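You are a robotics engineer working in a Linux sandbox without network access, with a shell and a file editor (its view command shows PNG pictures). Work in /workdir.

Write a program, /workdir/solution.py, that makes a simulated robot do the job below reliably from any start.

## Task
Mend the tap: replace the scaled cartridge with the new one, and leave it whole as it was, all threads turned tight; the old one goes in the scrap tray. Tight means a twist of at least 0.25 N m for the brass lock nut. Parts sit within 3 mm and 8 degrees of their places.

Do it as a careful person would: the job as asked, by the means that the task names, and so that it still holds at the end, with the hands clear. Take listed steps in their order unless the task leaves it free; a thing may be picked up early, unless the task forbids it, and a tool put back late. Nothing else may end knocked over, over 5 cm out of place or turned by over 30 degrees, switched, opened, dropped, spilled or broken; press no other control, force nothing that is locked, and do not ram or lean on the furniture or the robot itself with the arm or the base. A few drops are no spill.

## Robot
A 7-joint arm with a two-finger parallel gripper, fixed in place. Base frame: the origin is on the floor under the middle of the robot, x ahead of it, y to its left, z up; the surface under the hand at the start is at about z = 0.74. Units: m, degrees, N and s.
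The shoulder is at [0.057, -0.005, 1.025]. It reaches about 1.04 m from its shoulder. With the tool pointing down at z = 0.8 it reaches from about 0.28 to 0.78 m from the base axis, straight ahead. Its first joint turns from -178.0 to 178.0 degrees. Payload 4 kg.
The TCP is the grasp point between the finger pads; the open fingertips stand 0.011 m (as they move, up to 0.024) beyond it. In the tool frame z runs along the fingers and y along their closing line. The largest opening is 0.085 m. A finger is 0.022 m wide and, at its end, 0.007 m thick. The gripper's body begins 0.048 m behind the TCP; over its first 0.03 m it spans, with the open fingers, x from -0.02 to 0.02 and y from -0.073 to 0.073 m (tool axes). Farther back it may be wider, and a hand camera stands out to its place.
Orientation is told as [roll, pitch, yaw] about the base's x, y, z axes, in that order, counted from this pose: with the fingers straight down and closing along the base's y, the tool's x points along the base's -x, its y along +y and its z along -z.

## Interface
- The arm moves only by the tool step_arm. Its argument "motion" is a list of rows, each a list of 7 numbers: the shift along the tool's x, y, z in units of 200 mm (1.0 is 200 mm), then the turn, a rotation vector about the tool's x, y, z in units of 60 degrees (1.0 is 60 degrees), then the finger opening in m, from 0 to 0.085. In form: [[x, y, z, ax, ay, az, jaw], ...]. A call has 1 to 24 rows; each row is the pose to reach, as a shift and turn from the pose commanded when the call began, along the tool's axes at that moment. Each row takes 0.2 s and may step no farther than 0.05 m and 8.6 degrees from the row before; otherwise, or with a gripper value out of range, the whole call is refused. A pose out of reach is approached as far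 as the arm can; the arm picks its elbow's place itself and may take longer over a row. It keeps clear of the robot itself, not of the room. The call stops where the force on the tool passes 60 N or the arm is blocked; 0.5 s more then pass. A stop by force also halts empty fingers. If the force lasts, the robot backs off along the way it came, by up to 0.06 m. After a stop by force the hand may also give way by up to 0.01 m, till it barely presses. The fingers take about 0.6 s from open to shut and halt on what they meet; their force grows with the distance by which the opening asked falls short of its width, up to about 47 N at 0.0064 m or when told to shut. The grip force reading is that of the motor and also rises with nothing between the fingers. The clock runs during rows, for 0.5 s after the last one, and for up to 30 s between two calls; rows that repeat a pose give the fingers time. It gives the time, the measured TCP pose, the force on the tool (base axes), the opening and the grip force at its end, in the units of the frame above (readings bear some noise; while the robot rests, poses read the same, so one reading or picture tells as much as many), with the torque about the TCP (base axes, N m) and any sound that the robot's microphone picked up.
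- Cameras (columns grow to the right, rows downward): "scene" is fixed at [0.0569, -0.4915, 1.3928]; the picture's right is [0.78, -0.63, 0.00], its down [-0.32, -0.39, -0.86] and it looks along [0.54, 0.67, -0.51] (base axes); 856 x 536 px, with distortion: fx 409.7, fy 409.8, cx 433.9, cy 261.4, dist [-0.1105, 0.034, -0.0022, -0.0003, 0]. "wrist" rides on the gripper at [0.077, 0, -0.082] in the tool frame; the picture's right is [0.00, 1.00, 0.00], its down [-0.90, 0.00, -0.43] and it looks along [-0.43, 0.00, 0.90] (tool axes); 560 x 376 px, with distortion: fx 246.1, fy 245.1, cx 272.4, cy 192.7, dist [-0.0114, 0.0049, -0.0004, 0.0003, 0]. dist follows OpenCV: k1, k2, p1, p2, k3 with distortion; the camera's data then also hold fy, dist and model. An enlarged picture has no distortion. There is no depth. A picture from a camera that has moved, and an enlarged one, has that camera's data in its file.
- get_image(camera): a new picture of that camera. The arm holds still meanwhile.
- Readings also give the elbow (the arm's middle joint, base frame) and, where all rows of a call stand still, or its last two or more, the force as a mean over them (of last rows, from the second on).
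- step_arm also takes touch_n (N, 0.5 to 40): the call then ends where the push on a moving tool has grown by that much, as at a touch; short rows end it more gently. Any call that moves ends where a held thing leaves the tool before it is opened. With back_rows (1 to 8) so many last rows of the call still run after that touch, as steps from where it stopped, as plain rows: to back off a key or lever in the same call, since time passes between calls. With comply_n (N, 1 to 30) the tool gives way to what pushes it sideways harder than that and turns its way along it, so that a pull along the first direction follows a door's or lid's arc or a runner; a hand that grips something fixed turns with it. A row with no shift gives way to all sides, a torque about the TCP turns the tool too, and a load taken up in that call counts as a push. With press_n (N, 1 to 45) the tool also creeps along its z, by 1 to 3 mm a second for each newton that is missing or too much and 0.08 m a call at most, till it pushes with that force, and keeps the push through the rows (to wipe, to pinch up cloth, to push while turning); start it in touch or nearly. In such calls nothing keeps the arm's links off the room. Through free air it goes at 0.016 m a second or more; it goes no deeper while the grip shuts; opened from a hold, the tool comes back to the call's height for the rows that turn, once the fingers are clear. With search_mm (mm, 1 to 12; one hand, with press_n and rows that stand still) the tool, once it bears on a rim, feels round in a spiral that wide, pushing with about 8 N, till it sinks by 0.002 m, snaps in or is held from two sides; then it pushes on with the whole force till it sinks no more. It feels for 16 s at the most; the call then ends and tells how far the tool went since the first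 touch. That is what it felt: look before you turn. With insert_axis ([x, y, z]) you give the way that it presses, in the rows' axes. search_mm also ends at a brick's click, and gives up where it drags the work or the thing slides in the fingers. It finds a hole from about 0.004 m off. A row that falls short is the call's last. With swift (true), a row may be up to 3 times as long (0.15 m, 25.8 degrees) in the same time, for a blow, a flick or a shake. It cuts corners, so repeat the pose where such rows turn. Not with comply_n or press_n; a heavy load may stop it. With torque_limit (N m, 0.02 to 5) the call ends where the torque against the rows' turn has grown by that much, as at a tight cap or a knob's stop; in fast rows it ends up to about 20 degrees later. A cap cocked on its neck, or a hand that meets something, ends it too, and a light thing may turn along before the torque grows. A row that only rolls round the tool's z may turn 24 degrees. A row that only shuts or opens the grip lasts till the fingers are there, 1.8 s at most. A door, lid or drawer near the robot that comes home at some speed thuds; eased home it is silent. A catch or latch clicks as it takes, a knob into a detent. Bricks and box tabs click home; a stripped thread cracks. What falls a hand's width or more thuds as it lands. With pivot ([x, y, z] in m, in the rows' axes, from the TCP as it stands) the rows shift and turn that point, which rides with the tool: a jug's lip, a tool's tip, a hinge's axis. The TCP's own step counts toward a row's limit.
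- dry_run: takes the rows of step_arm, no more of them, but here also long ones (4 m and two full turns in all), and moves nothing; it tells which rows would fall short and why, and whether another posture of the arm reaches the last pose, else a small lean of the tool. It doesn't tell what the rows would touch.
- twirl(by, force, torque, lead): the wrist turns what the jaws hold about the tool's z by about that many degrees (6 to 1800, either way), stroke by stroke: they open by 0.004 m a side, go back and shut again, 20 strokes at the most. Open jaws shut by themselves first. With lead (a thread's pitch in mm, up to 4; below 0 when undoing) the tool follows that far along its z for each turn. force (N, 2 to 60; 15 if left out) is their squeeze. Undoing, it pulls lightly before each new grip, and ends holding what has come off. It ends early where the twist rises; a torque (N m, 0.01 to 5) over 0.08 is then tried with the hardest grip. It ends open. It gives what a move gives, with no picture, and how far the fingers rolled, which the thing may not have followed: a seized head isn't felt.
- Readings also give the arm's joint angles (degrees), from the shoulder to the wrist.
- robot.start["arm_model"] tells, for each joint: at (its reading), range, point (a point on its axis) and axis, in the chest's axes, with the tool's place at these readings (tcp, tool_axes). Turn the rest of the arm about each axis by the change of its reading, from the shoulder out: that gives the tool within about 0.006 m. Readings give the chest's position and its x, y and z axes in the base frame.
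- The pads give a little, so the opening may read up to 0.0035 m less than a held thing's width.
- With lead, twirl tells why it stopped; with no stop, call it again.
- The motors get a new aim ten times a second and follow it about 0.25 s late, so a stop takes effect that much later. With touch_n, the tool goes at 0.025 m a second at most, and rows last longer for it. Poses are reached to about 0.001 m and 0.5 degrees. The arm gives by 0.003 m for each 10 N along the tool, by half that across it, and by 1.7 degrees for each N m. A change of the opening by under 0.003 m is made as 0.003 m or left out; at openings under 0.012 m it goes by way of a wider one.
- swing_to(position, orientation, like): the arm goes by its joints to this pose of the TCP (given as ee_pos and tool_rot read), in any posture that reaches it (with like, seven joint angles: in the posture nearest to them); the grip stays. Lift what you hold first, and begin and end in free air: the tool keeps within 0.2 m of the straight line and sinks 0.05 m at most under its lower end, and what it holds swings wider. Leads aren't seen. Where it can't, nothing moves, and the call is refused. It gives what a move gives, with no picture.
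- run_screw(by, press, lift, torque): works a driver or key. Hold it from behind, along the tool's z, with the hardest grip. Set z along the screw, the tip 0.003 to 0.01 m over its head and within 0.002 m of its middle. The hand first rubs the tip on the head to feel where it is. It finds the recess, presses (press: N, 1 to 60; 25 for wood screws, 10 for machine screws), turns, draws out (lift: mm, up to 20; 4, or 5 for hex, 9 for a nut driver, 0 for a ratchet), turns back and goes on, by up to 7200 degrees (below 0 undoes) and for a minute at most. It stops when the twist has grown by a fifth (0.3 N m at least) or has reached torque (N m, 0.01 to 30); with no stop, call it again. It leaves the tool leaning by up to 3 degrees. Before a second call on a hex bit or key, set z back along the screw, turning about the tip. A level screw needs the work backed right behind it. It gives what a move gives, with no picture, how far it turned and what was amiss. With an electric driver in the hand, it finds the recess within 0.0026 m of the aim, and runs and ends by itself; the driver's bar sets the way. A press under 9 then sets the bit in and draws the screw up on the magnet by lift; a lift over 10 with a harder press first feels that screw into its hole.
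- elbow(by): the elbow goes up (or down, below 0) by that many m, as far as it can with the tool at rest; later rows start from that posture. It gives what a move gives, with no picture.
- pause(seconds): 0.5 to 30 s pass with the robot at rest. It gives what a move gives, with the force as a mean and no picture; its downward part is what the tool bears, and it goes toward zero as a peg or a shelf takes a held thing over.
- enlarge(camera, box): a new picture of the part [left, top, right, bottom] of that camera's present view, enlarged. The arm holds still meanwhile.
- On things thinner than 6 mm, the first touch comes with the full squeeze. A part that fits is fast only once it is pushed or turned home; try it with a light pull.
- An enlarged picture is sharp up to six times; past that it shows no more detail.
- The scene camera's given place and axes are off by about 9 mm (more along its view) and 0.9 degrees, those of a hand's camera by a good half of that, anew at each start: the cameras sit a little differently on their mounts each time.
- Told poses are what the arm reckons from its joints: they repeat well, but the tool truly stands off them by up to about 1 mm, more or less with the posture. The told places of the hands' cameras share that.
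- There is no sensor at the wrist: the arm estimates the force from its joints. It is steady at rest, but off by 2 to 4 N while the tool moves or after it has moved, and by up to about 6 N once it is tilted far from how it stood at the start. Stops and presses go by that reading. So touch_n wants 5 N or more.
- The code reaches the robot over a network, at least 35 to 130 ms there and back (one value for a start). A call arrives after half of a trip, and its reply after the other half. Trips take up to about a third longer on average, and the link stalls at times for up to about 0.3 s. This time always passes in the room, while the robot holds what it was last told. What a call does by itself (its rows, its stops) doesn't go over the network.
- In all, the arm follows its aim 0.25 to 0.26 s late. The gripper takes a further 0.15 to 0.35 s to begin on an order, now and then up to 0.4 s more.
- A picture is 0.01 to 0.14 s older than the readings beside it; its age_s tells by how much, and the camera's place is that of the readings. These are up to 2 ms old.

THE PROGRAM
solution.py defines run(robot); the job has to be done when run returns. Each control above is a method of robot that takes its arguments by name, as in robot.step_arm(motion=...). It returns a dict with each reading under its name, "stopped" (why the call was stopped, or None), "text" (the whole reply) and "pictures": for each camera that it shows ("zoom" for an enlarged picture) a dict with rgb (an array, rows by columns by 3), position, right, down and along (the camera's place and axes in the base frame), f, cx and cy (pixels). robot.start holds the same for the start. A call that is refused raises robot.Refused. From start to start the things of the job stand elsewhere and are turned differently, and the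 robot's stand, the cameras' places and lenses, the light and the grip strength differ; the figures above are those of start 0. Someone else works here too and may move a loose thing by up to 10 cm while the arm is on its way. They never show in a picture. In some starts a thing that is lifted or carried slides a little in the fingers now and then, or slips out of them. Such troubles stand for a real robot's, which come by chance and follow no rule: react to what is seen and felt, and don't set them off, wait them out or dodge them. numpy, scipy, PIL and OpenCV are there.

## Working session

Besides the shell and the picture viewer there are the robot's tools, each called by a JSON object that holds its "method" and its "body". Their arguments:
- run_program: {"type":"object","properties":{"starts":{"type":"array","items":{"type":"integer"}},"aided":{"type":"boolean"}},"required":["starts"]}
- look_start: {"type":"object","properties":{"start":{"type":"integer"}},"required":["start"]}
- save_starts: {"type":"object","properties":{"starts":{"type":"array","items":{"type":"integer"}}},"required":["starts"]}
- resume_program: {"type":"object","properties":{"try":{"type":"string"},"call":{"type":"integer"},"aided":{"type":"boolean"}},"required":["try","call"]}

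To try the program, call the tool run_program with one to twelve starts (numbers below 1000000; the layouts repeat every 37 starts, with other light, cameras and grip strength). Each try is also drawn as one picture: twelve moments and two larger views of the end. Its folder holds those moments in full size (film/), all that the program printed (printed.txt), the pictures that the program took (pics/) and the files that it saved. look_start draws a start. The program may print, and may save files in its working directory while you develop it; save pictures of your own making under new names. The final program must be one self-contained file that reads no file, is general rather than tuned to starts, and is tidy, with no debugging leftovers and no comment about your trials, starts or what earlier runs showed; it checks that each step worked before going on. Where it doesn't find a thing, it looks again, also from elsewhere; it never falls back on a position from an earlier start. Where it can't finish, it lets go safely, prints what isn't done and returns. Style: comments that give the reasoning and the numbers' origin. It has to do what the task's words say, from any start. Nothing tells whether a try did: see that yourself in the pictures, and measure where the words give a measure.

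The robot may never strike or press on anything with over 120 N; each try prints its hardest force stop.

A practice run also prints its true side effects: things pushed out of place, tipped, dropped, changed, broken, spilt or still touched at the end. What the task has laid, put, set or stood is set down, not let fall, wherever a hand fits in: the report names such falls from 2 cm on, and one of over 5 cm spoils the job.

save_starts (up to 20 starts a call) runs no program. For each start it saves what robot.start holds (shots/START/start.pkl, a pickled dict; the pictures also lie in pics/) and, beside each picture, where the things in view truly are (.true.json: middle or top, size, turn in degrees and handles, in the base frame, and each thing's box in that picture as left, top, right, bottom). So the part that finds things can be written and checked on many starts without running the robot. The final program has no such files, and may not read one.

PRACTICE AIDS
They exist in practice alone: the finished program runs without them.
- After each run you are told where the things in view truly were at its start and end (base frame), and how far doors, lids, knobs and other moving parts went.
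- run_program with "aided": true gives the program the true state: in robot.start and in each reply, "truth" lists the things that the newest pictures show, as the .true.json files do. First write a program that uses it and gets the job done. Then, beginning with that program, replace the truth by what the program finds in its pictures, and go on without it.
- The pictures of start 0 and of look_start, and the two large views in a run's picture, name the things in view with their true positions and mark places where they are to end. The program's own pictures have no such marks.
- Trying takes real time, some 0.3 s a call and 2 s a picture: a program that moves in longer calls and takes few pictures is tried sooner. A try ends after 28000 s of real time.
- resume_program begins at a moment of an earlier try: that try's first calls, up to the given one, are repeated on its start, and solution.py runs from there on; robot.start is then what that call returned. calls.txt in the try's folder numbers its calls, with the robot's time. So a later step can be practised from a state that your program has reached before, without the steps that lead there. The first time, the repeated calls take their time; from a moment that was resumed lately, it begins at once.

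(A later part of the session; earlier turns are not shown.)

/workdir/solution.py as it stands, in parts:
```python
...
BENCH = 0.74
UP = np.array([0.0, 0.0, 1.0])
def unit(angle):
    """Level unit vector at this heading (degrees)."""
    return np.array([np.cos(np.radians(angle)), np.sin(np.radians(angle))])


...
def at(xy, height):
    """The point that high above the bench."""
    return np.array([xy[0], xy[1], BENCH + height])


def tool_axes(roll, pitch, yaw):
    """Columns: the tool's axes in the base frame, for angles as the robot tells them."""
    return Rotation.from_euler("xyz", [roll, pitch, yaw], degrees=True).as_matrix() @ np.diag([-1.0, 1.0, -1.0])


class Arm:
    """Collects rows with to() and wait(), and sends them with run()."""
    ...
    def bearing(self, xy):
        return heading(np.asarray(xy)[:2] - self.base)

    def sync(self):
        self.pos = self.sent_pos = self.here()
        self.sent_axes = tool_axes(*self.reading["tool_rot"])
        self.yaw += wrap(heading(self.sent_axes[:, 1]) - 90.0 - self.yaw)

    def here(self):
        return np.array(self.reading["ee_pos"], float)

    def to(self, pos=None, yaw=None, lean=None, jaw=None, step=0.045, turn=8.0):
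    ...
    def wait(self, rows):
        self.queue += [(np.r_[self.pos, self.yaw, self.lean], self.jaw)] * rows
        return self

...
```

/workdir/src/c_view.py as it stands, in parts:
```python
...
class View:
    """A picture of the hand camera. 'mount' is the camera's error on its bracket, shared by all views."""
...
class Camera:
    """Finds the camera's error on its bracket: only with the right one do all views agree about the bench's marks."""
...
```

```bash
cd /workdir; cat > dev/log.py <<'E'


# ---------------------------------------------------------------- development only
import pickle, sys
class Spy:
    """Logs every call and keeps every picture."""
    def __init__(s, robot):
        s.r=robot; s.start=robot.start; s.Refused=robot.Refused; s.n=0; s.tag=''; s.truth={}; s.f=open('log.txt','w'); s.last=robot.start
        s.keep(robot.start,'start')
    def say(s,*a):
        print(*a,file=s.f,flush=True)
    def keep(s,r,name):
        for t in r.get('truth') or []:
            if 'centre' in t: s.truth[t['name']]=t
        if r['pictures']:
            pics={k:v for k,v in r['pictures'].items() if k!='scene' or name!='start'}
            pickle.dump(dict(pictures=pics,truth=r.get('truth'),reading={k:v for k,v in s.last.items() if k not in('pictures','truth')}),open(f'p{s.n:03d}_{name}.pkl','wb'))
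    def __getattr__(s,name):
        def call(**kw):
            r=getattr(s.r,name)(**kw); s.n+=1
            tag=[]; f=sys._getframe(1)
            while f and len(tag)<2:
                if f.f_code.co_name not in('run','call','look','zoom','grip','release','<lambda>','<module>','send'): tag.append(f.f_code.co_name)
                f=f.f_back
            if 'ee_pos' in r:
                s.last=r
                keys=('mean force','time','ee_pos','tool_rot','ft_','opening','grip_force','joint angles','elbow','chest','joints allow')
                x=[l[:110] for l in r['text'].split('\n') if not l.startswith(keys)]
                o={k:v for k,v in kw.items() if k not in('motion','swift')}
                p=r['ee_pos']
                s.say(s.n,tag[0],f"t{r['time']} n{len(kw.get('motion',[]))} [{p[0]*1e3:.1f} {p[1]*1e3:.1f} {(p[2]-.74)*1e3:.1f}]",r['tool_rot'],'F',r.get('mean force',r['ft_force']),'Tz',r['ft_torque'][2],'op',round(r['opening']*1e3,1),round(r['grip_force']),'q7',round(r['joint angles'][6]),o or '',x or '')
            s.keep(r,'_'.join(tag[::-1]))
            return r
        return call
    def tell(s,*names):
        for n,t in s.truth.items():
            if any(k in n for k in names): s.say('     T',n,t['centre'],t['yaw'],'tilt',t['tilt'],t['foot_top_z'])
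E
cat > dev/aided1.py <<'E'

PARTS=dict(lever=dict(w=0.042,grip=0.024,seat=0.141,rim=0.156,key='lever'),shroud=dict(w=0.055,grip=0.022,seat=0.105,rim=0.125,key='shroud'),
  nut=dict(w=0.048,grip=0.0225,seat=0.108,rim=0.126,key='nut'),old=dict(w=0.024,grip=0.062,seat=0.085,rim=0.122,key='scaled'),new=dict(w=0.024,grip=0.062,seat=0.085,rim=0.122,key='new cart'))
class Job:
    def __init__(s,robot):
        s.robot=robot; s.arm=Arm(robot); s.cam=Camera(robot.start); s.spots={}
    def T(s,key):
        return [t for n,t in s.robot.truth.items() if key in n][0]
    def axis_of(s,name):
        t=s.T(PARTS[name]['key']); d=t['yaw']-90
        off={'lever':0.0372,'old':0.0015,'new':0.0015}.get(name,0)
        return np.array(t['centre'][:2])-off*unit(d),d
    def look(s):
        return View(s.robot.get_image(camera='wrist')['pictures']['wrist'],s.cam,s.arm.reading['opening'])
    def zoom(s,P,size):
        c=s.robot.start['pictures']['wrist']; R=tool_axes(*s.arm.reading['tool_rot'])
        d=(R@s.cam.axes_in_tool).T@(P-s.arm.here()-R@s.cam.pos_in_tool)
        u,v=c['cx']+c['f']*d[0]/d[2],c['cy']+c['f']*d[1]/d[2]; h=c['f']*size/d[2]/2
        s.robot.enlarge(camera='wrist',box=[max(0,int(u-h*1.49)),max(0,int(v-h)),min(560,int(u+h*1.49)),min(376,int(v+h))])
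    def in_hand(s,name):
        s.zoom(s.arm.here()-UP*(0.02 if name in('old','new') else 0.005),0.085); s.robot.tell(PARTS[name]['key'])
    def yaw_near(s,xy,yaw,period=360):
        mid=s.arm.bearing(xy)+180
        return mid+(yaw-mid+period/2)%period-period/2
    def survey(s):
        arm=s.arm; tw=arm.yaw-arm.bearing(arm.pos)
        p=arm.base+0.45*unit(arm.bearing(arm.pos))
        arm.to(at(p,0.38),yaw=arm.bearing(p)+(90 if tw<180 else 270),step=0.06,turn=16).wait(2).run(); s.look()
        t=s.T('shroud'); s.tap=np.array(t['centre'][:2]); s.front=t['yaw']-90; b=arm.bearing(s.tap)
        arm.to(at(s.tap-0.07*unit(b),0.33),yaw=b+180,step=0.06,turn=16).wait(2).run(); s.look(); s.zoom(at(s.tap,0.02),0.2)
        s.tray=np.array(s.T('tray')['centre'][:2]) if any('tray' in n for n in s.robot.truth) else np.array([t for t in s.robot.start['truth'] if 'tray' in t['name']][0]['top'][:2])
        s.obst=[(s.tap+unit(s.front)*k,0.07) for k in(0,0.05,0.1)]+[(s.tray,0.08),(s.axis_of('new')[0],0.02)]
    def spot(s,name):
        best=None
        for r in np.arange(0.30,0.58,0.02):
            for a in np.arange(-50,50,3):
                p=s.arm.base+r*unit(s.arm.bearing(s.tap)+a); u=unit(s.arm.bearing(p))
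                if (p-s.tap)@unit(s.front)>0.29 or (p-s.tap)@unit(s.front)<0: continue
                pts=[(p,0.075),(p+0.05*u,0.04)]+([(p-0.07*u,0.04)] if name=='lever' else [])
                if min(np.linalg.norm(q-o)-a_-b_ for q,a_ in pts for o,b_ in s.obst)<0.01: continue
                c=np.linalg.norm(p-s.tap)
                if best is None or c<best[0]: best=(c,p)
        p=best[1]; s.obst.append((p,0.03))
        if name=='lever': s.obst.append((p-0.07*unit(s.arm.bearing(p)),0.03))
        s.spots[name]=p
        return p
    def pull(s,name,yaw):
        P=PARTS[name]; arm=s.arm; h=P['seat']+P['grip']
        arm.to(at(arm.pos,max(0.2,arm.pos[2]-BENCH)),jaw=min(0.085,P['w']+0.022)).to(at(s.tap,0.2),yaw=yaw,step=0.06,turn=16).to(at(s.tap,h),step=0.02).wait(1).run()
        arm.to(jaw=0).wait(1).run()
        if name=='nut': s.unscrew()
        else: arm.to(at(s.tap,h+0.03),step=0.005)
        arm.to(at(s.tap,max(0.195,arm.pos[2]-BENCH)),step=0.01).run(); s.in_hand(name)
    def unscrew(s):
        arm=s.arm; b=arm.bearing(s.tap)
        for k in range(7):
            z=arm.here()[2]
            arm.to(np.r_[s.tap,z+0.004]).to(yaw=b+325,turn=20).run()
            if arm.here()[2]-z>0.003: 
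                arm.to(np.r_[s.tap,z+0.009]).run()
                if arm.here()[2]-z>0.007: break
            z=arm.here()[2]
            arm.to(np.r_[s.tap,z]).to(jaw=0.062).to(yaw=b+35,turn=20).wait(1).to(jaw=0).wait(1).run()
    def put(s,name,p,floor=0.0):
        P=PARTS[name]; arm=s.arm
        arm.to(at(p,arm.pos[2]-BENCH),yaw=arm.bearing(p)+180,turn=12).to(at(p,floor+P['grip']+0.02)).run(); s.in_hand(name)
        arm.to(at(p,floor+P['grip']-0.006),step=0.005).run(touch_n=6)
        arm.to(jaw=min(0.085,P['w']+0.02)).to(at(p,0.1),step=0.03).run()
        s.look(); s.robot.tell(P['key'])
    def pick(s,name,p):
        P=PARTS[name]; arm=s.arm; b=arm.bearing(p); h=0.2 if name=='new' else 0.11
        arm.to(at(arm.pos,0.2),jaw=0.085).to(at(p-0.05*unit(b),0.2),yaw=b+180,step=0.06,turn=16).to(at(p-0.05*unit(b),h)).wait(2).run()
        s.look(); s.robot.tell(P['key']); p,d=s.axis_of(name); s.zoom(at(p,0.02),0.09)
        yaw=b+180
        if name=='lever': yaw=s.yaw_near(p,d,180)
        if name=='new':
            def cost(y):
                ins=s.yaw_near(s.tap,y+s.front-d)-arm.bearing(s.tap)
                pts=[p+0.06*unit(y+90),p-0.06*unit(y+90),p-0.09*unit(y)]
                cl=min(np.linalg.norm(q-s.tap-unit(s.front)*k) for q in pts for k in(0,0.06,0.12))
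                far=(p-0.09*unit(y)-s.tap)@unit(s.front+180)
                return max(0,abs(ins-180)-130)+max(0,0.07-cl)*3000+max(0,far-0.1)*1000+abs(y-b-180)*0.05
            yaw=min(np.arange(b+45,b+316,5),key=cost)
        arm.to(at(p,h),yaw=yaw,jaw=min(0.085,P['w']+0.02),turn=16).to(at(p,P['grip']+0.02)).to(at(p,P['grip']),step=0.01).wait(1).to(jaw=0).wait(1).run()
        s.in_hand(name)
        return d-yaw
    def insert(s,name,yaw):
        P=PARTS[name]; arm=s.arm
        arm.to(at(arm.pos,0.197)).to(at(s.tap,0.197),yaw=yaw,turn=12).to(at(s.tap,P['rim']+P['grip']+0.005),step=0.012).wait(2).run(); s.in_hand(name)
        arm.sync()
        arm.to(at(s.tap,P['seat']+P['grip']-0.005),step=0.004).run(touch_n=7); s.in_hand(name)
        gap=arm.here()[2]-BENCH-P['seat']-P['grip']
        if gap>0.009:
            arm.wait(3).run(press_n=10,search_mm=3); arm.sync(); s.in_hand(name)
        if name=='nut': return
        for k in (1,2,3):
            arm.to(at(s.tap,P['seat']+P['grip']-0.007*k),step=0.003).wait(2).run()
            if name=='new' : break
        z=arm.here()[2]; s.in_hand(name)
        if name!='new': arm.to(np.r_[s.tap,z+0.002],step=0.005).wait(3).run()
        arm.to(np.r_[s.tap,z]).to(jaw=P['w']+0.02).to(at(s.tap,0.2),step=0.02).run(); s.in_hand(name)
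    def screw(s):
        arm=s.arm; b=arm.bearing(s.tap)
        for k in range(7):
            z=arm.here()[2]
            arm.to(np.r_[s.tap,z-0.003]).run()
            arm.to(yaw=b+35,turn=20 if k<3 else 6).run(torque_limit=0.45); stop=arm.reading['stopped']
            s.in_hand('nut')
            if stop:
                arm.wait(3).run()
                arm.to(yaw=arm.yaw-4,turn=0.5).wait(2).run(torque_limit=0.45)
                break
            z=arm.here()[2]
            arm.to(np.r_[s.tap,z]).to(jaw=0.062).to(yaw=b+325,turn=20).wait(1).to(jaw=0).wait(1).run()
        arm.sync(); arm.to(jaw=0.066).to(at(s.tap,0.2),step=0.02).run(); s.in_hand('nut')
    def all(s):
        s.survey(); arm=s.arm; b=arm.bearing(s.tap)
        s.pull('lever',s.yaw_near(s.tap,s.front,180)); s.put('lever',s.spot('lever'))
        s.pull('shroud',b+90); s.put('shroud',s.spot('shroud'))
        s.pull('nut',b+35); s.put('nut',s.spot('nut'))
        s.pull('old',b+180)
        p=s.tray; r=np.linalg.norm(p-arm.base)
        if r>0.68: p=p-min(0.025,r-0.68)*unit(arm.bearing(p))
        s.put('old',p,0.004)
        d=s.pick('new',s.axis_of('new')[0]); s.insert('new',s.yaw_near(s.tap,s.front-d))
        s.pick('nut',s.spots['nut']); s.insert('nut',b+325); s.screw()
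        s.pick('shroud',s.spots['shroud']); s.insert('shroud',b+180)
        d=s.pick('lever',s.spots['lever']); s.insert('lever',s.yaw_near(s.tap,s.front-d))
        arm.to(at(s.tap-0.07*unit(b),0.3),jaw=0.085).wait(2).run(); s.look(); s.zoom(at(s.tap,0.1),0.16)
def run(robot):
    Job(Spy(robot)).all()
E
cat src/[a-c]_*.py dev/log.py dev/aided1.py > solution.py; python3 -c "import solution"
```

```text
(no output)
```

{"method": "run_program", "body": {"starts": [4,24,13,6], "aided": true}}

```text
start 4: the program ran to its end; ended at 236 s after 128 calls; force stops 0; side effects: none; picture: runs/011_start4/film.png
truly, at the start (base frame, m): new cartridge middle [0.045, -0.679, 0.775], turned -105.0 degrees; chrome dome shroud middle [0.15, -0.55, 0.861], turned 180.0 degrees; chrome mixer lever middle [0.15, -0.513, 0.897], turned 180.0 degrees; scrap tray top [0.36, -0.493, 0.744], turned 143.0 degrees
truly, at the end (base frame, m): chrome dome shroud middle [0.15, -0.55, 0.863], turned -90.0 degrees; chrome mixer lever middle [0.15, -0.513, 0.897], turned -179.0 degrees; scaled cartridge middle [0.358, -0.491, 0.779], turned -159.0 degrees; scrap tray top [0.36, -0.493, 0.744], turned 143.0 degrees; scrap tray middle [0.36, -0.493, 0.755], turned 143.0 degrees; mixer tap leaflet middle [0.018, -0.841, 0.873], turned -179.0 degrees

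start 24: the program crashed; ended at 114 s after 64 calls; force stops 0; side effects: none; picture: runs/011_start24/film.png
truly, at the start (base frame, m): new cartridge middle [0.686, -0.151, 0.775], turned 10.0 degrees; chrome dome shroud middle [0.75, 0.0, 0.861], turned -90.0 degrees; chrome mixer lever middle [0.713, 0.0, 0.897], turned -90.0 degrees; scrap tray top [0.707, 0.262, 0.744], turned -103.0 degrees
truly, at the end (base frame, m): new cartridge middle [0.686, -0.151, 0.775], turned 10.0 degrees; brass lock nut middle [0.75, 0.0, 0.856], turned -87.0 degrees; chrome dome shroud middle [0.75, 0.0, 0.861], turned -90.0 degrees; chrome mixer lever middle [0.781, 0.103, 0.75], turned 81.0 degrees; scaled cartridge middle [0.748, 0.0, 0.86], turned -89.0 degrees; scrap tray top [0.707, 0.262, 0.744], turned -103.0 degrees; scrap tray middle [0.707, 0.262, 0.755], turned -103.0 degrees
Traceback (most recent call last):
  File "solution.py", line 383, in run
    Job(Spy(robot)).all()
    ~~~~~~~~~~~~~~~~~~~^^
  File "solution.py", line 378, in all
    s.pick('nut',s.spots['nut']); s.insert('nut',b+325); s.screw()
    ~~~~~~^^^^^^^^^^^^^^^^^^^^^^
  File "solution.py", line 325, in pick
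    s.look(); s.robot.tell(P['key']); p,d=s.axis_of(name); s.zoom(at(p,0.02),0.09)
                                                           ~~~~~~^^^^^^^^^^^^^^^^^
  File "solution.py", line 271, in zoom
    s.robot.enlarge(camera='wrist',box=[max(0,int(u-h*1.49)),max(0,int(v-h)),min(560,int(u+h*1.49)),min(376,int(v+h))])
    ~~~~~~~~~~~~~~~^^^^^^^^^^^^^^^^^^^^^^^^^^^^^^^^^^^^^^^^^^^^^^^^^^^^^^^^^^^^^^^^^^^^^^^^^^^^^^^^^^^^^^^^^^^^^^^^^^^^
  File "solution.py", line 235, in call
    r=getattr(s.r,name)(**kw); s.n+=1
Refused: -1049 is not a number from 0 to 376

start 13: the program ran to its end; ended at 239 s after 128 calls; force stops 0; side effects: none; picture: runs/011_start13/film.png
truly, at the start (base frame, m): new cartridge middle [0.486, -0.066, 0.775], turned 116.0 degrees; chrome dome shroud middle [0.6, 0.05, 0.861], turned -90.0 degrees; chrome mixer lever middle [0.563, 0.05, 0.897], turned -90.0 degrees; scrap tray top [0.623, 0.278, 0.744], turned -63.0 degrees
truly, at the end (base frame, m): chrome dome shroud middle [0.6, 0.05, 0.861], turned 3.0 degrees; chrome mixer lever middle [0.562, 0.052, 0.897], turned -92.0 degrees; scaled cartridge middle [0.623, 0.277, 0.779], turned -67.0 degrees; scrap tray top [0.623, 0.278, 0.744], turned -63.0 degrees; scrap tray middle [0.623, 0.278, 0.755], turned -63.0 degrees; mixer tap leaflet middle [0.882, -0.094, 0.873], turned -96.0 degrees

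start 6: the program ran to its end; ended at 274 s after 135 calls; force stops 0; side effects: none; picture: runs/011_start6/film.png
truly, at the start (base frame, m): new cartridge middle [0.7, -0.126, 0.775], turned 129.0 degrees; chrome dome shroud middle [0.6, 0.0, 0.861], turned -90.0 degrees; chrome mixer lever middle [0.563, 0.0, 0.897], turned -90.0 degrees; scrap tray top [0.609, 0.198, 0.744], turned -53.0 degrees; scrap tray middle [0.609, 0.198, 0.755], turned -53.0 degrees
truly, at the end (base frame, m): new cartridge middle [0.599, 0.0, 0.86], turned -94.0 degrees; brass lock nut middle [0.6, 0.0, 0.856], turned 51.0 degrees; chrome dome shroud middle [0.6, 0.0, 0.861], turned 0.0 degrees; chrome mixer lever middle [0.615, -0.262, 0.753], turned 3.0 degrees; scaled cartridge middle [0.608, 0.197, 0.779], turned -70.0 degrees; scrap tray top [0.609, 0.198, 0.744], turned -53.0 degrees; scrap tray middle [0.609, 0.198, 0.755], turned -53.0 degrees
```

```bash
cd /workdir; cat > dev/lg.sh <<'E'
#!/bin/bash
# compact view of a log: dir from to
awk -v a=${2:-0} -v b=${3:-9999} '{ if ($1 ~ /^[0-9]+$/) n=$1; if (n>=a && n<=b) print }' /workdir/runs/$1/log.txt | sed -e "s/, / /g; s/stopped in row/STOP/; s/the force on the tool changed by as much as was asked.*/touch/; s/: the commanded.*//; s/-0\.0\b/0/g; s/\b0\.0\b/0/g; s/chrome //; s/^     T/  T/" | cut -c1-${4:-200}
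E
chmod +x dev/lg.sh; dev/lg.sh 011_start13 5 200
```

```text
6 pull t7.4 n7 [599.7 49.2 164.5] [0 0.1 -180.0] F [-0.7 0.8 -0.5] Tz 0.23 op 64.5 0 q7 -21  
7 pull t9.3 n2 [599.9 50.0 165.2] [-0.1 0.1 -180.0] F [-0.52 1.23 0.01] Tz 0.28 op 42.0 40 q7 -21  
8 pull t11.4 n7 [599.6 49.4 194.7] [-0.1 0.1 -180.0] F [-1.2 -0.5 -2.0] Tz 0.08 op 42.0 40 q7 -20  ['heard: pop']
  T mixer lever [0.563 0.05 0.926] -90.0 tilt 0 [0.911 0.942]
10 put t13.9 n9 [450.8 202.0 44.2] [0.1 0.2 -152.7] F [-1.1 0.7 -0.7] Tz 0.33 op 42.0 40 q7 -30  
  T mixer lever [0.418 0.185 0.776] -63.0 tilt 0 [0.76 0.792]
12 put t16.1 n6 [450.4 201.2 23.8] [0 0.1 -152.7] F [-1.2 0.9 -0.8] Tz 0.24 op 42.0 40 q7 -32 {'touch_n': 6} ['STOP 6: touch
13 put t17.5 n4 [451.5 201.6 100.1] [0 0 -152.7] F [-1.5 0.6 -1.3] Tz 0.12 op 61.9 0 q7 -26  
  T mixer lever [0.414 0.183 0.75] -63.0 tilt 17 [0.718 0.782]
15 pull t21.2 n15 [600.3 50.6 126.6] [0.3 0 95.3] F [-0.6 0.3 -1.0] Tz 0.2 op 76.9 0 q7 -94  
16 pull t23.1 n2 [600.1 50.6 127.0] [0.3 -0.1 95.3] F [-2.09 1.24 -0.93] Tz 0.16 op 55.2 39 q7 -94  
17 pull t25.9 n11 [600.5 50.5 195.8] [0 0 95.2] F [-0.3 0.4 -1.0] Tz 0.03 op 55.2 40 q7 -94  ['heard: pop']
  T dome shroud [0.601 0.05 0.93] -90.0 tilt 0 [0.913 0.946]
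19 put t29.1 n11 [589.5 -109.1 41.5] [0.2 -0.1 168.3] F [-0.5 0.3 -1.1] Tz 0.13 op 55.2 40 q7 -19  
  T dome shroud [0.59 -0.109 0.776] -16.0 tilt 0 [0.76 0.793]
21 put t31.3 n6 [589.6 -109.1 21.6] [0.2 -0.1 168.5] F [-1.0 1.4 -0.3] Tz 0.14 op 55.2 39 q7 -19 {'touch_n': 6} ['STOP 6: touch
22 put t33.4 n4 [588.3 -109.9 99.4] [-0.1 0.1 168.5] F [-0.5 0.6 -0.2] Tz 0.13 op 75.2 0 q7 -16  
  T dome shroud [0.59 -0.109 0.756] -16.0 tilt 0 [0.74 0.772]
24 pull t38.3 n17 [600.6 49.6 131.0] [-0.1 -0.2 40.0] F [-0.2 1.6 -0.3] Tz 0.1 op 69.9 0 q7 -107  
25 pull t40.4 n2 [600.2 50.4 131.6] [0 -0.1 40.1] F [-1.78 2.88 -0.16] Tz 0.04 op 48.7 39 q7 -107  
26 unscrew t45.3 n16 [600.4 49.6 132.6] [0 0 -29.4] F [-1.0 5.2 -10.2] Tz -0.04 op 48.3 40 q7 107  
27 unscrew t52.2 n20 [600.4 50.3 133.3] [0.1 -0.3 40.3] F [-2.05 2.28 -0.1] Tz 0.36 op 48.3 39 q7 -109  
28 unscrew t57.0 n16 [600.6 49.6 134.5] [0.1 0 -29.8] F [-2.0 4.0 -11.1] Tz 0.09 op 48.3 40 q7 105  
29 unscrew t63.4 n20 [599.8 49.9 135.4] [0 0.1 40.0] F [-2.31 1.33 -0.31] Tz 0.1 op 48.1 40 q7 -108  
30 unscrew t68.3 n16 [599.8 50.2 136.8] [0.1 -0.1 -29.7] F [-6.0 4.6 -12.5] Tz 0.14 op 48.1 40 q7 108  
31 unscrew t75.2 n20 [600.0 50.1 137.7] [0.3 -0.2 40.1] F [-2.18 2.15 0.14] Tz 0.24 op 48.3 40 q7 -107  
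32 unscrew t80.3 n16 [600.6 49.1 141.8] [0.2 0 -29.8] F [-0.5 2.4 -0.6] Tz 0.04 op 48.3 40 q7 109  
33 unscrew t81.1 n1 [600.5 49.1 147.9] [0.2 -0.1 -29.9] F [-0.8 0.3 -0.8] Tz 0.15 op 48.3 39 q7 109  
34 pull t82.7 n5 [601.0 49.8 195.8] [0.2 -0.1 -29.9] F [-1.3 -0.2 -1.1] Tz 0.14 op 48.3 39 q7 112  
  T brass lock nut [0.601 0.05 0.918] -9.0 tilt 2 [0.909 0.928]
36 put t86.9 n17 [357.6 -28.9 42.3] [-0.2 0.1 174.2] F [-0.8 1.0 -0.3] Tz 0.16 op 48.3 39 q7 -27  
  T brass lock nut [0.358 -0.029 0.765] -165.0 tilt 2 [0.756 0.774]
38 put t88.8 n6 [359.4 -29.3 26.2] [-0.2 0.1 174.4] F [-0.2 0.4 1.2] Tz 0.2 op 48.3 40 q7 -28 {'touch_n': 6} ['STOP 6: touch
39 put t90.4 n4 [358.0 -29.8 99.9] [0.3 0.1 174.0] F [-1.2 1.1 -0.1] Tz 0.19 op 68.9 0 q7 -20  
  T brass lock nut [0.358 -0.03 0.748] -164.0 tilt 0 [0.74 0.757]
41 pull t93.5 n12 [599.7 48.4 146.0] [-0.1 -0.2 -174.9] F [-0.5 0.7 -0.4] Tz 0.27 op 45.6 0 q7 -16  
42 pull t95.1 n2 [599.7 49.3 146.4] [-0.2 -0.2 -174.9] F [-1.04 1.26 -0.08] Tz 0.18 op 23.9 40 q7 -16  
43 pull t97.5 n9 [600.0 48.5 194.9] [0.1 -0.1 -174.9] F [-0.3 -1.3 -1.4] Tz 0.08 op 23.9 40 q7 -15  
  T scaled cartridge [0.599 0.049 0.909] -89.0 tilt 0 [0.874 0.945]
45 put t100.1 n9 [624.4 276.5 85.1] [0.2 -0.2 -153.9] F [-0.7 0.7 0.2] Tz 0.19 op 23.9 40 q7 -16  
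  T scaled cartridge [0.623 0.276 0.799] -68.0 tilt 0 [0.763 0.835]
47 put t102.2 n6 [624.5 277.2 65.6] [0.1 -0.2 -153.9] F [-1.5 0.9 0.9] Tz 0.21 op 23.9 40 q7 -16 {'touch_n': 6} ['STOP 6: touch
48 put t103.4 n3 [622.7 277.0 99.9] [0.1 0.2 -153.9] F [-1.2 0.6 -0.8] Tz 0.11 op 44.3 0 q7 -15  
  T scaled cartridge [0.623 0.277 0.779] -67.0 tilt 0 [0.744 0.815]
50 pick t106.8 n13 [433.6 -60.0 199.0] [0 -0.1 171.1] F [-0.78 -0.12 0.09] Tz 0.2 op 84.8 0 q7 -11  
  T new cartridge [0.486 -0.066 0.775] 116.0 tilt 0 [0.74 0.811]
53 pick t110.1 n10 [483.7 -67.0 61.0] [0 0 145.9] F [-1.8 1.43 1.03] Tz 0.26 op 23.5 40 q7 -32  
  T new cartridge [0.486 -0.067 0.776] 116.0 tilt 0 [0.74 0.811]
55 insert t114.8 n20 [599.3 49.5 188.5] [-0.1 0.2 -60.2] F [-0.82 0.4 -1.36] Tz 0.13 op 23.5 39 q7 92  
  T new cartridge [0.597 0.051 0.902] -92.0 tilt 0 [0.867 0.938]
57 insert t118.2 n12 [599.7 49.7 147.1] [0.4 -0.3 -60.2] F [-1.1 -0.2 -0.5] Tz 0.34 op 23.5 40 q7 90 {'touch_n': 7} ['STOP 12: touch
  T new cartridge [0.598 0.051 0.861] -92.0 tilt 1 [0.825 0.896]
59 insert t120.0 n5 [600.8 49.4 147.0] [0 0.3 -60.1] F [-4.82 -0.77 10.72] Tz 0.26 op 23.5 40 q7 90  
  T new cartridge [0.599 0.051 0.861] -92.0 tilt 0 [0.825 0.896]
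61 insert t122.1 n5 [600.7 49.6 199.9] [0 0.3 -60.1] F [-0.3 -0.5 -1.5] Tz 0.05 op 44.3 0 q7 92  
  T new cartridge [0.599 0.051 0.86] -92.0 tilt 0 [0.825 0.896]
63 pick t126.0 n13 [309.0 -25.9 111.7] [-0.2 -0.3 174.3] F [-0.05 1.06 -1.1] Tz 0.27 op 85.3 0 q7 -5  
  T brass lock nut [0.358 -0.03 0.748] -164.0 tilt 0 [0.74 0.757]
66 pick t130.2 n10 [357.8 -30.8 23.6] [-0.2 -0.3 174.5] F [0.25 0.64 0.21] Tz 0.14 op 48.3 40 q7 -10  
  T brass lock nut [0.358 -0.03 0.749] -163.0 tilt 0 [0.74 0.757]
68 insert t135.5 n23 [600.3 49.9 153.1] [0 0.5 -29.7] F [-0.14 0.68 -0.21] Tz 0.31 op 48.3 40 q7 122  
  T brass lock nut [0.6 0.05 0.875] -6.0 tilt 2 [0.866 0.885]
70 insert t137.5 n7 [599.8 50.1 139.3] [-0.2 -0.1 -29.7] F [-1.4 0.9 0.5] Tz 0.22 op 48.3 39 q7 121 {'touch_n': 7} ['STOP 6: touch
  T brass lock nut [0.6 0.05 0.861] -6.0 tilt 0 [0.852 0.869]
72 screw t138.4 n1 [599.8 50.1 139.3] [-0.2 -0.2 -29.6] F [-5.3 0.7 6.1] Tz 0.17 op 48.3 40 q7 121  
73 screw t143.3 n15 [599.7 49.8 137.9] [-0.1 -0.2 40.4] F [-4.8 0.8 4.1] Tz 0.19 op 48.3 39 q7 -107 {'torque_limit': 0.45} 
  T brass lock nut [0.6 0.05 0.86] 64.0 tilt 0 [0.851 0.868]
75 screw t150.4 n20 [600.3 49.6 137.2] [0.1 -0.2 -29.5] F [-0.76 -0.06 -0.06] Tz 0.15 op 48.3 39 q7 108  
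76 screw t151.2 n1 [600.3 49.6 137.2] [0.1 -0.2 -29.5] F [-2.5 -1.0 3.9] Tz 0.15 op 48.3 39 q7 108  
77 screw t155.9 n15 [600.2 50.3 135.8] [0 -0.2 40.4] F [-3.7 0.3 1.6] Tz 0.24 op 48.3 40 q7 -106 {'torque_limit': 0.45} 
  T brass lock nut [0.6 0.05 0.859] 133.0 tilt 0 [0.85 0.867]
79 screw t162.8 n20 [600.7 49.5 135.0] [0.2 0.1 -29.7] F [-1.74 0.4 0.8] Tz 0.21 op 48.7 40 q7 106  
80 screw t163.6 n1 [600.7 49.5 135.0] [0.2 0 -29.7] F [-2.3 0.4 5.6] Tz 0.18 op 48.7 40 q7 106  
81 screw t168.2 n15 [600.6 50.6 133.7] [-0.1 -0.3 40.6] F [-4.0 1.3 3.2] Tz 0.35 op 48.7 40 q7 -108 {'torque_limit': 0.45} 
  T brass lock nut [0.6 0.05 0.857] -158.0 tilt 0 [0.849 0.866]
83 screw t175.2 n20 [601.0 49.5 133.8] [0 -0.2 -29.4] F [-1.32 0.64 1.89] Tz 0.22 op 48.7 40 q7 107  
84 screw t176.0 n1 [601.0 49.5 133.8] [-0.1 -0.3 -29.4] F [-2.5 0.6 6.5] Tz 0.26 op 48.7 40 q7 107  
85 screw t181.9 n24 [598.9 49.8 133.3] [0 -0.1 -171.4] F [-7.5 -0.4 7.8] Tz 0.19 op 48.7 40 q7 -19 {'torque_limit': 0.45} 
86 screw t185.1 n24 [600.3 49.7 132.8] [0.2 0 121.0] F [1.5 0.2 -0.6] Tz -0.33 op 48.7 40 q7 -76 {'torque_limit': 0.45} ['STOP 13: the torque grew by the amount asked; the commanded pose is now the me
  T brass lock nut [0.6 0.05 0.856] -7.0 tilt 0 [0.848 0.865]
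88 screw t186.4 n3 [600.2 49.8 132.7] [0.2 0.1 121.5] F [0.78 -1.21 0.14] Tz -0.13 op 48.7 40 q7 -76  
89 screw t188.0 n10 [600.1 49.9 132.7] [0.1 0 121.0] F [-0.8 -0.2 1.5] Tz -0.05 op 48.7 40 q7 -76 {'torque_limit': 0.45} ['STOP 4: the torque grew by the amount asked; the commanded pose is now the me
90 screw t189.7 n5 [600.2 50.0 200.1] [0.1 0 121.1] F [-2.0 0.5 -0.6] Tz 0.17 op 65.9 0 q7 -74  
  T brass lock nut [0.6 0.05 0.856] -7.0 tilt 0 [0.848 0.865]
92 pick t192.6 n8 [540.2 -99.9 109.8] [-0.2 -0.2 168.6] F [-0.76 -0.65 -0.94] Tz 0.34 op 84.8 0 q7 -39  
  T dome shroud [0.59 -0.109 0.756] -16.0 tilt 0 [0.74 0.772]
95 pick t196.7 n10 [590.1 -108.7 21.9] [-0.2 -0.2 168.6] F [-0.83 0.16 -0.03] Tz 0.21 op 55.2 39 q7 -38  
  T dome shroud [0.59 -0.108 0.756] -16.0 tilt 0 [0.74 0.773]
97 insert t200.3 n14 [599.8 50.1 151.9] [-0.2 0.1 -174.3] F [-1.03 0.3 -1.16] Tz 0.11 op 55.2 39 q7 -33  
  T dome shroud [0.6 0.05 0.886] 3.0 tilt 0 [0.87 0.903]
99 insert t202.7 n8 [600.1 50.1 128.3] [-0.2 0 -174.3] F [-1.2 0.7 -0.1] Tz 0.32 op 55.2 39 q7 -34 {'touch_n': 7} ['STOP 8: touch
  T dome shroud [0.6 0.05 0.863] 3.0 tilt 0 [0.846 0.879]
101 insert t204.5 n5 [600.7 50.2 128.2] [0.3 0.1 -174.3] F [-3.55 0.02 14.04] Tz 0.24 op 55.2 39 q7 -34  
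102 insert t206.1 n5 [600.8 50.3 127.9] [0.6 0.3 -174.3] F [-6.82 -1.03 25.59] Tz 0.25 op 55.2 39 q7 -35  
103 insert t207.7 n5 [601.1 50.5 120.4] [0.5 0.4 -174.7] F [-4.61 0.27 24.51] Tz 0.01 op 54.8 40 q7 -35  ['heard: snap']
  T dome shroud [0.6 0.05 0.861] 3.0 tilt 0 [0.845 0.878]
105 insert t209.8 n7 [601.2 50.5 120.4] [0.6 0.2 -174.7] F [3.26 2.65 -3.23] Tz -0.03 op 54.8 40 q7 -35  
106 insert t212.2 n6 [599.8 50.1 200.4] [0.1 -0.1 -174.2] F [-1.5 -0.1 0.1] Tz 0.12 op 75.6 0 q7 -31  
  T dome shroud [0.6 0.05 0.861] 3.0 tilt 0 [0.845 0.878]
108 pick t215.1 n9 [406.0 178.9 110.0] [0.2 -0.1 -152.7] F [-0.46 1.29 -0.62] Tz 0.37 op 85.3 0 q7 -49  
  T mixer lever [0.414 0.183 0.75] -63.0 tilt 17 [0.718 0.782]
111 pick t219.3 n10 [447.2 198.8 23.8] [0.1 -0.2 -153.2] F [-1.92 0.97 -0.22] Tz 0.28 op 42.0 39 q7 -52  
  T mixer lever [0.414 0.182 0.75] -63.0 tilt 17 [0.718 0.782]
113 insert t222.6 n13 [600.3 50.3 185.2] [0.2 -0.2 179.8] F [-0.86 0.08 -0.92] Tz 0.28 op 42.0 40 q7 -36  
  T mixer lever [0.563 0.051 0.912] -90.0 tilt 17 [0.88 0.944]
115 insert t224.4 n7 [599.2 49.7 174.2] [0.2 -0.2 179.8] F [-2.7 -0.5 -0.6] Tz 0.17 op 42.0 39 q7 -37 {'touch_n': 7} ['STOP 6: touch
  T mixer lever [0.562 0.05 0.901] -90.0 tilt 17 [0.869 0.933]
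117 insert t227.3 n3 [597.6 50.2 168.5] [-0.1 0.8 179.4] F [-3.45 0.02 4.49] Tz 0.11 op 42.0 39 q7 -38 {'press_n': 10 'search_mm': 3} ['the tool went since the first touch: [-0.0014 0.0005 -0.0061]' '
  T mixer lever [0.561 0.051 0.894] -91.0 tilt 18 [0.862 0.927]
119 insert t229.2 n6 [597.9 50.3 168.0] [0 -0.1 178.8] F [-9.94 -2.31 16.56] Tz -0.32 op 42.0 40 q7 -38  
120 insert t230.8 n5 [599.5 50.3 165.4] [0.2 0.3 179.3] F [-9.6 -2.43 22.96] Tz 0.12 op 42.0 40 q7 -37  
121 insert t232.5 n5 [601.2 50.2 157.5] [0.2 0.2 179.4] F [-3.62 -0.97 20.47] Tz 0.26 op 41.6 39 q7 -37  
  T mixer lever [0.562 0.052 0.895] -92.0 tilt 5 [0.875 0.916]
123 insert t234.6 n7 [601.2 50.1 158.7] [0 0 179.4] F [1.82 1.22 -1.97] Tz 0.2 op 41.6 39 q7 -37  
124 insert t237.0 n5 [599.9 50.1 200.1] [0 0 179.4] F [-0.3 0.7 0.3] Tz 0.16 op 62.8 0 q7 -35  
  T mixer lever [0.562 0.052 0.897] -92.0 tilt 5 [0.876 0.917]
126 all t238.7 n5 [530.6 43.4 299.9] [0 0 179.4] F [-0.25 0.53 0.74] Tz 0.12 op 85.3 0 q7 -34  
```

```bash
cd /workdir; dev/lg.sh 011_start24 5 32 220; echo; dev/lg.sh 011_start6 5 15; dev/lg.sh 011_start6 96 200
```

```text
6 pull t7.5 n7 [749.7 -0.5 164.3] [0.1 -0.1 -180.0] F [0.6 -0.9 -1.4] Tz -0.03 op 64.3 0 q7 -7  
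7 pull t9.5 n2 [749.9 0.3 165.3] [-0.1 0 -180.0] F [1.24 -0.18 -0.99] Tz -0.09 op 41.9 43 q7 -7  
8 pull t11.5 n7 [750.1 0.3 165.3] [-0.2 -1.4 -179.9] F [11.6 0.2 -14.5] Tz -0.04 op 41.9 42 q7 -6  
  T mixer lever [0.713 0 0.897] -90.0 tilt 0 [0.881 0.913]
10 put t13.4 n10 [619.2 -78.5 195.1] [0.1 0.2 171.0] F [-1.2 -2.6 0.2] Tz 0.08 op 0 34 q7 -18  ['heard: pop' 'STOP 4: the held thing left the tool; the commanded pose is now the measured one']
  T mixer lever [0.712 -0.003 0.898] -85.0 tilt 1 [0.881 0.915]
12 put t19.0 n24 [575.0 -104.0 89.0] [0.1 0.2 171.0] F [0.7 -1.5 1.1] Tz 0.07 op 0 35 q7 -21 {'touch_n': 6} 
13 put t23.0 n16 [547.8 -118.9 24.0] [0.1 0.1 171.0] F [0 -1.7 0.7] Tz 0.11 op 0 34 q7 -24 {'touch_n': 6} ['STOP 16: touch
14 put t24.5 n4 [545.0 -121.1 100.3] [-0.4 -0.1 171.1] F [0.2 -1.7 -0.2] Tz 0.02 op 62.7 0 q7 -19  
  T mixer lever [0.712 -0.003 0.898] -85.0 tilt 1 [0.881 0.915]
16 pull t28.4 n14 [743.9 0.4 154.4] [0.7 -0.1 89.8] F [-24.6 -3.1 35.8] Tz 0.08 op 78.7 0 q7 -98  
17 pull t34.3 n2 [744.3 0.8 153.7] [0.4 -0.1 89.8] F [-22.63 -1.59 34.3] Tz -0.11 op 67.2 28 q7 -99  ['heard: snap']
18 pull t37.1 n11 [750.0 -1.0 195.4] [-0.2 -0.2 89.7] F [0.3 -3.5 1.4] Tz -0.09 op 0 25 q7 -96  
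  T dome shroud [0.75 0 0.861] -90.0 tilt 0 [0.845 0.878]
20 put t40.6 n13 [560.0 143.6 43.2] [-0.1 -0.2 -163.8] F [-1.0 -1.2 1.1] Tz 0.04 op 0 25 q7 -39  
  T dome shroud [0.75 0 0.861] -90.0 tilt 0 [0.845 0.878]
22 put t42.7 n6 [560.6 142.7 24.1] [-0.1 -0.2 -163.9] F [-0.3 -1.3 1.2] Tz 0.08 op 0 25 q7 -40 {'touch_n': 6} ['STOP 6: touch
23 put t44.1 n4 [558.9 143.5 100.6] [-0.1 0.3 -163.9] F [1.4 -1.9 0.6] Tz 0.02 op 74.9 0 q7 -37  
  T dome shroud [0.75 0 0.861] -90.0 tilt 0 [0.845 0.878]
25 pull t48.7 n19 [749.1 -0.8 130.6] [0.2 -0.2 34.9] F [-0.4 -1.9 -0.5] Tz 0.1 op 70.1 0 q7 -152  
26 pull t50.8 n2 [749.0 -0.5 131.0] [0.3 -0.3 35.0] F [-0.4 -1.82 -0.3] Tz 0.13 op 54.7 42 q7 -152  
27 unscrew t53.4 n16 [738.4 36.5 138.4] [-0.4 -2.8 109.8] F [-1.1 -0.5 -1.1] Tz -0.03 op 0 32 q7 -90  ['STOP 5: the held thing left the tool; the commanded pose is now the measured one']
28 unscrew t54.7 n1 [739.8 36.9 138.3] [0.5 -3.8 111.5] F [0.5 2.4 -0.5] Tz 0.04 op 0 33 q7 -86  ['stops so far: 1' 'STOP 1: the arm was blocked; the commanded pose is now the measured one']
29 pull t56.1 n7 [739.5 37.1 147.5] [0.4 -1.5 112.5] F [0.6 0.2 -0.1] Tz -0.01 op 0 34 q7 -86  ['stops so far: 1' 'STOP 3: the held thing left the tool; the commanded pose is now the measured one']
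31 put t59.2 n24 [647.8 34.7 152.0] [0.4 -0.4 10.1] F [1.4 2.2 4.5] Tz 0.09 op 0 33 q7 -176  ['out of reach approached as far as the arm can: row 10 (row 10: joint 1 7 at its end (1 is at the shoulder); ' 'stops so far: 
32 put t60.0 n4 [648.0 34.8 152.2] [0.6 -0.3 9.5] F [-1.1 3.7 4.8] Tz 0.06 op 0 32 q7 -176  ['out of reach approached as far as the arm can: row 1 (row 1: joint 1 7 at its end (1 is at the shoulder); sh' 'stops so far: 1

6 pull t7.7 n7 [600.1 -0.8 165.0] [0.1 -0.1 -180.0] F [-0.6 0.5 0.6] Tz -0.02 op 64.4 0 q7 14  
7 pull t9.3 n2 [600.1 0.3 165.8] [-0.1 -0.1 -179.9] F [-0.81 1.65 0.81] Tz -0.02 op 42.1 47 q7 14  
8 pull t11.1 n7 [600.3 -0.6 195.9] [0 0 -179.9] F [0 0.7 0.9] Tz -0.07 op 0 25 q7 13  ['heard: pop' 'STOP 7: the held thing left the tool; the commanded pose is now the measured one']
  T mixer lever [0.544 -0.25 0.759] 128.0 tilt 15 [0.73 0.788]
10 put t13.6 n8 [575.8 -158.2 43.8] [0 -0.1 163.0] F [0.1 0.7 1.7] Tz -0.01 op 0 25 q7 20  
  T mixer lever [0.545 -0.262 0.756] 140.0 tilt 0 [0.74 0.771]
12 put t15.8 n6 [576.4 -158.2 23.9] [0 -0.1 163.0] F [-1.0 0.9 0.7] Tz 0.2 op 0 25 q7 20 {'touch_n': 6} ['STOP 6: touch
13 put t17.4 n4 [576.2 -157.1 99.9] [0 0 163.0] F [0.1 -0.1 1.0] Tz 0 op 62.3 0 q7 18  
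  T mixer lever [0.545 -0.262 0.756] 140.0 tilt 0 [0.74 0.771]
15 pull t20.9 n13 [599.6 0.1 126.9] [0.1 0.2 89.9] F [-0.9 1.0 1.0] Tz -0.04 op 77.0 0 q7 -47  
96 screw t212.0 n4 [599.6 0.4 199.6] [0.1 -0.1 111.9] F [-0.2 0.5 0.3] Tz 0 op 66.2 0 q7 -82  
  T brass lock nut [0.6 0 0.856] 51.0 tilt 0 [0.848 0.865]
98 pick t215.3 n11 [383.1 129.7 110.5] [-0.2 0.1 -157.6] F [0.08 1.04 0.37] Tz -0.02 op 85.3 0 q7 -37  
  T dome shroud [0.431 0.151 0.756] 22.0 tilt 0 [0.74 0.772]
101 pick t219.4 n10 [429.7 150.3 21.5] [-0.2 0.1 -157.6] F [-0.71 1.06 0.7] Tz 0.05 op 54.7 47 q7 -45  
  T dome shroud [0.431 0.151 0.756] 22.0 tilt 0 [0.74 0.773]
103 insert t223.4 n16 [599.5 0.4 151.9] [0.1 0 -179.5] F [-0.77 1.36 -0.19] Tz -0.04 op 54.7 47 q7 -24  
  T dome shroud [0.601 0 0.887] 0 tilt 0 [0.87 0.903]
105 insert t225.7 n8 [599.1 0.4 128.0] [0.1 0 -179.4] F [-1.4 1.3 1.3] Tz 0.1 op 54.7 48 q7 -25 {'touch_n': 7} ['STOP 8: touch
  T dome shroud [0.6 0 0.863] 0 tilt 0 [0.846 0.879]
107 insert t227.5 n5 [599.4 0.4 127.8] [0 0 -179.4] F [-9.36 1.61 15.62] Tz 0.09 op 54.7 48 q7 -25  
108 insert t229.1 n5 [599.5 0.4 127.6] [-0.2 0.2 -179.8] F [-13.24 1.15 27.43] Tz 0.05 op 54.7 48 q7 -25  
109 insert t230.8 n5 [600.9 0.2 120.3] [-0.3 0.4 -179.9] F [-9.32 1.57 25.52] Tz 0 op 54.4 48 q7 -25  ['heard: snap']
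  T dome shroud [0.6 0 0.861] 0 tilt 0 [0.845 0.878]
111 insert t233.0 n7 [600.9 0.2 120.3] [-0.4 0.3 -179.9] F [-0.12 3.94 -3.28] Tz -0.37 op 54.4 48 q7 -25  
112 insert t235.3 n6 [600.9 -0.7 200.2] [-0.2 -0.1 -179.5] F [0.3 1.0 -0.9] Tz 0.07 op 74.9 0 q7 -22  
  T dome shroud [0.6 0 0.861] 0 tilt 0 [0.845 0.878]
114 pick t237.9 n8 [528.6 -143.4 109.5] [-0.1 0.1 162.8] F [0.23 1.68 0.14] Tz -0.04 op 85.3 0 q7 -27  
  T mixer lever [0.545 -0.262 0.756] 140.0 tilt 0 [0.74 0.771]
117 pick t242.6 n13 [521.0 -290.6 22.3] [-0.1 0.1 -130.1] F [-0.18 -0.11 0.96] Tz 0.08 op 42.1 48 q7 40  
  T mixer lever [0.546 -0.262 0.756] 140.0 tilt 0 [0.74 0.772]
119 insert t244.1 n19 [520.6 -290.7 173.6] [-0.1 0.4 -130.2] F [-0.1 -0.1 -0.8] Tz -0.01 op 0 20 q7 47  ['STOP 4: the held thing left the tool; the commanded pose is now the measured one']
  T mixer lever [0.615 -0.262 0.753] 3.0 tilt 177 [0.734 0.771]
121 insert t249.7 n24 [545.3 -198.8 169.4] [0.2 0 -130.2] F [-0.5 1.4 -0.9] Tz -0.09 op 0 38 q7 35 {'touch_n': 7} 
122 insert t255.1 n24 [571.1 -107.3 165.3] [0.3 0 -130.2] F [-0.3 1.5 0.8] Tz -0.08 op 0 39 q7 25 {'touch_n': 7} 
123 insert t260.5 n24 [595.7 -16.3 161.6] [0.3 -0.1 -130.2] F [-1.3 -1.3 2.9] Tz -0.03 op 0 38 q7 16 {'touch_n': 7} 
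124 insert t261.8 n4 [595.9 -16.0 161.5] [0.3 -0.2 -130.2] F [-1.0 -0.9 2.9] Tz 0.04 op 0 39 q7 16 {'touch_n': 7} ['STOP 3: touch
  T mixer lever [0.615 -0.262 0.753] 3.0 tilt 177 [0.734 0.771]
126 insert t264.1 n8 [596.1 -15.0 161.4] [0.1 -1.0 -130.8] F [-12.64 -19.75 11.92] Tz 0.08 op 0 39 q7 16  
127 insert t265.8 n5 [596.1 -15.0 161.3] [0.1 -0.9 -130.9] F [-15.21 -20.8 22.29] Tz 0.09 op 0 37 q7 16  
128 insert t267.4 n5 [596.1 -15.0 161.3] [0.3 -0.9 -130.9] F [-17.9 -21.31 34.08] Tz 0.08 op 0 38 q7 16  
  T mixer lever [0.615 -0.262 0.753] 3.0 tilt 177 [0.734 0.771]
130 insert t269.5 n7 [596.2 -15.0 161.3] [0.2 -1.1 -130.9] F [-10.26 -19.28 2.22] Tz 0.05 op 0 38 q7 16  
131 insert t271.8 n4 [599.8 0.6 199.5] [-0.5 0.2 -130.1] F [-0.6 0.8 1.6] Tz -0.04 op 61.9 0 q7 18  
  T mixer lever [0.615 -0.262 0.753] 3.0 tilt 177 [0.734 0.771]
133 all t273.5 n5 [530.3 -0.5 299.2] [-0.5 0.2 -130.1] F [-0.28 1.92 0.82] Tz -0.11 op 85.3 0 q7 18  
```

```bash
cd /workdir; grep -A1 " put .*n1\?[0-9] \| insert t.*n[12][0-9] " runs/011_start6/log.txt | grep " T " | head -12; cat > dev/e1.py <<'E'
def run(robot):
    robot=Spy(robot); arm=Arm(robot); arm.jaw=0; tap=np.array([0.6,0])
    def t():
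        robot.get_image(camera='wrist'); robot.tell('lever')
    for h in (0.175,0.182,0.189,0.196,0.21,0.225,0.24):
        arm.to(at(tap,h),step=0.005).run(); t()
        if arm.reading['opening']<0.03: break
    if arm.reading['opening']>0.03:
        for y in (-0.05,-0.1,-0.15):
            arm.to(at([0.58,y],0.2)).run(); t()
        arm.to(at([0.58,-0.15],0.05)).run(); t()
        for k in range(3):
            arm.to(at([0.58,-0.15],0.018),step=0.005).run(touch_n=6); t()
            arm.to(jaw=0.06).run(); t()
            arm.to(at([0.58,-0.15],0.024),jaw=0.06).run(); arm.to(jaw=0).run()
            arm.to(at([0.58,-0.15],0.05),step=0.01).run(); t()
E
cat src/[a-c]_*.py dev/log.py dev/e1.py > solution.py
```

```text
     T chrome mixer lever [0.545, -0.262, 0.756] 140.0 tilt 0 [0.74, 0.771]
     T chrome mixer lever [0.545, -0.262, 0.756] 140.0 tilt 0 [0.74, 0.771]
     T chrome dome shroud [0.43, 0.15, 0.776] 22.0 tilt 0 [0.759, 0.792]
     T chrome dome shroud [0.431, 0.151, 0.756] 22.0 tilt 0 [0.74, 0.772]
     T brass lock nut [0.38, -0.116, 0.768] -175.0 tilt 0 [0.759, 0.776]
     T brass lock nut [0.381, -0.117, 0.748] -175.0 tilt 0 [0.74, 0.757]
     T scaled cartridge [0.608, 0.198, 0.8] -70.0 tilt 0 [0.764, 0.835]
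     T scaled cartridge [0.608, 0.197, 0.779] -70.0 tilt 0 [0.744, 0.815]
     T new cartridge [0.599, 0.0, 0.903] -90.0 tilt 1 [0.867, 0.939]
     T new cartridge [0.599, 0.0, 0.861] -90.0 tilt 1 [0.825, 0.896]
     T brass lock nut [0.602, -0.001, 0.88] -11.0 tilt 0 [0.871, 0.888]
     T chrome dome shroud [0.601, 0.0, 0.887] 0.0 tilt 0 [0.87, 0.903]
```

{"method": "resume_program", "body": {"try": "011_start6", "call": 7, "aided": true}}

```text
start 6: the program ran to its end; ended at 47 s after 46 calls; force stops 0; side effects: tap lever is still touched; picture: runs/012_start6/film.png
truly, at the start (base frame, m): new cartridge middle [0.7, -0.126, 0.775], turned 129.0 degrees; chrome dome shroud middle [0.6, 0.0, 0.861], turned -90.0 degrees; chrome mixer lever middle [0.563, 0.0, 0.897], turned -90.0 degrees; scrap tray top [0.609, 0.198, 0.744], turned -53.0 degrees; scrap tray middle [0.609, 0.198, 0.755], turned -53.0 degrees
truly, at the end (base frame, m): new cartridge middle [0.7, -0.126, 0.775], turned 129.0 degrees; chrome dome shroud middle [0.6, 0.0, 0.861], turned -90.0 degrees; chrome mixer lever middle [0.522, -0.15, 0.776], turned -90.0 degrees; scaled cartridge middle [0.599, 0.0, 0.86], turned -90.0 degrees; scrap tray top [0.609, 0.198, 0.744], turned -53.0 degrees; mixer tap leaflet middle [0.852, -0.29, 0.873], turned -86.0 degrees; scrap tray middle [0.609, 0.198, 0.755], turned -53.0 degrees
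```

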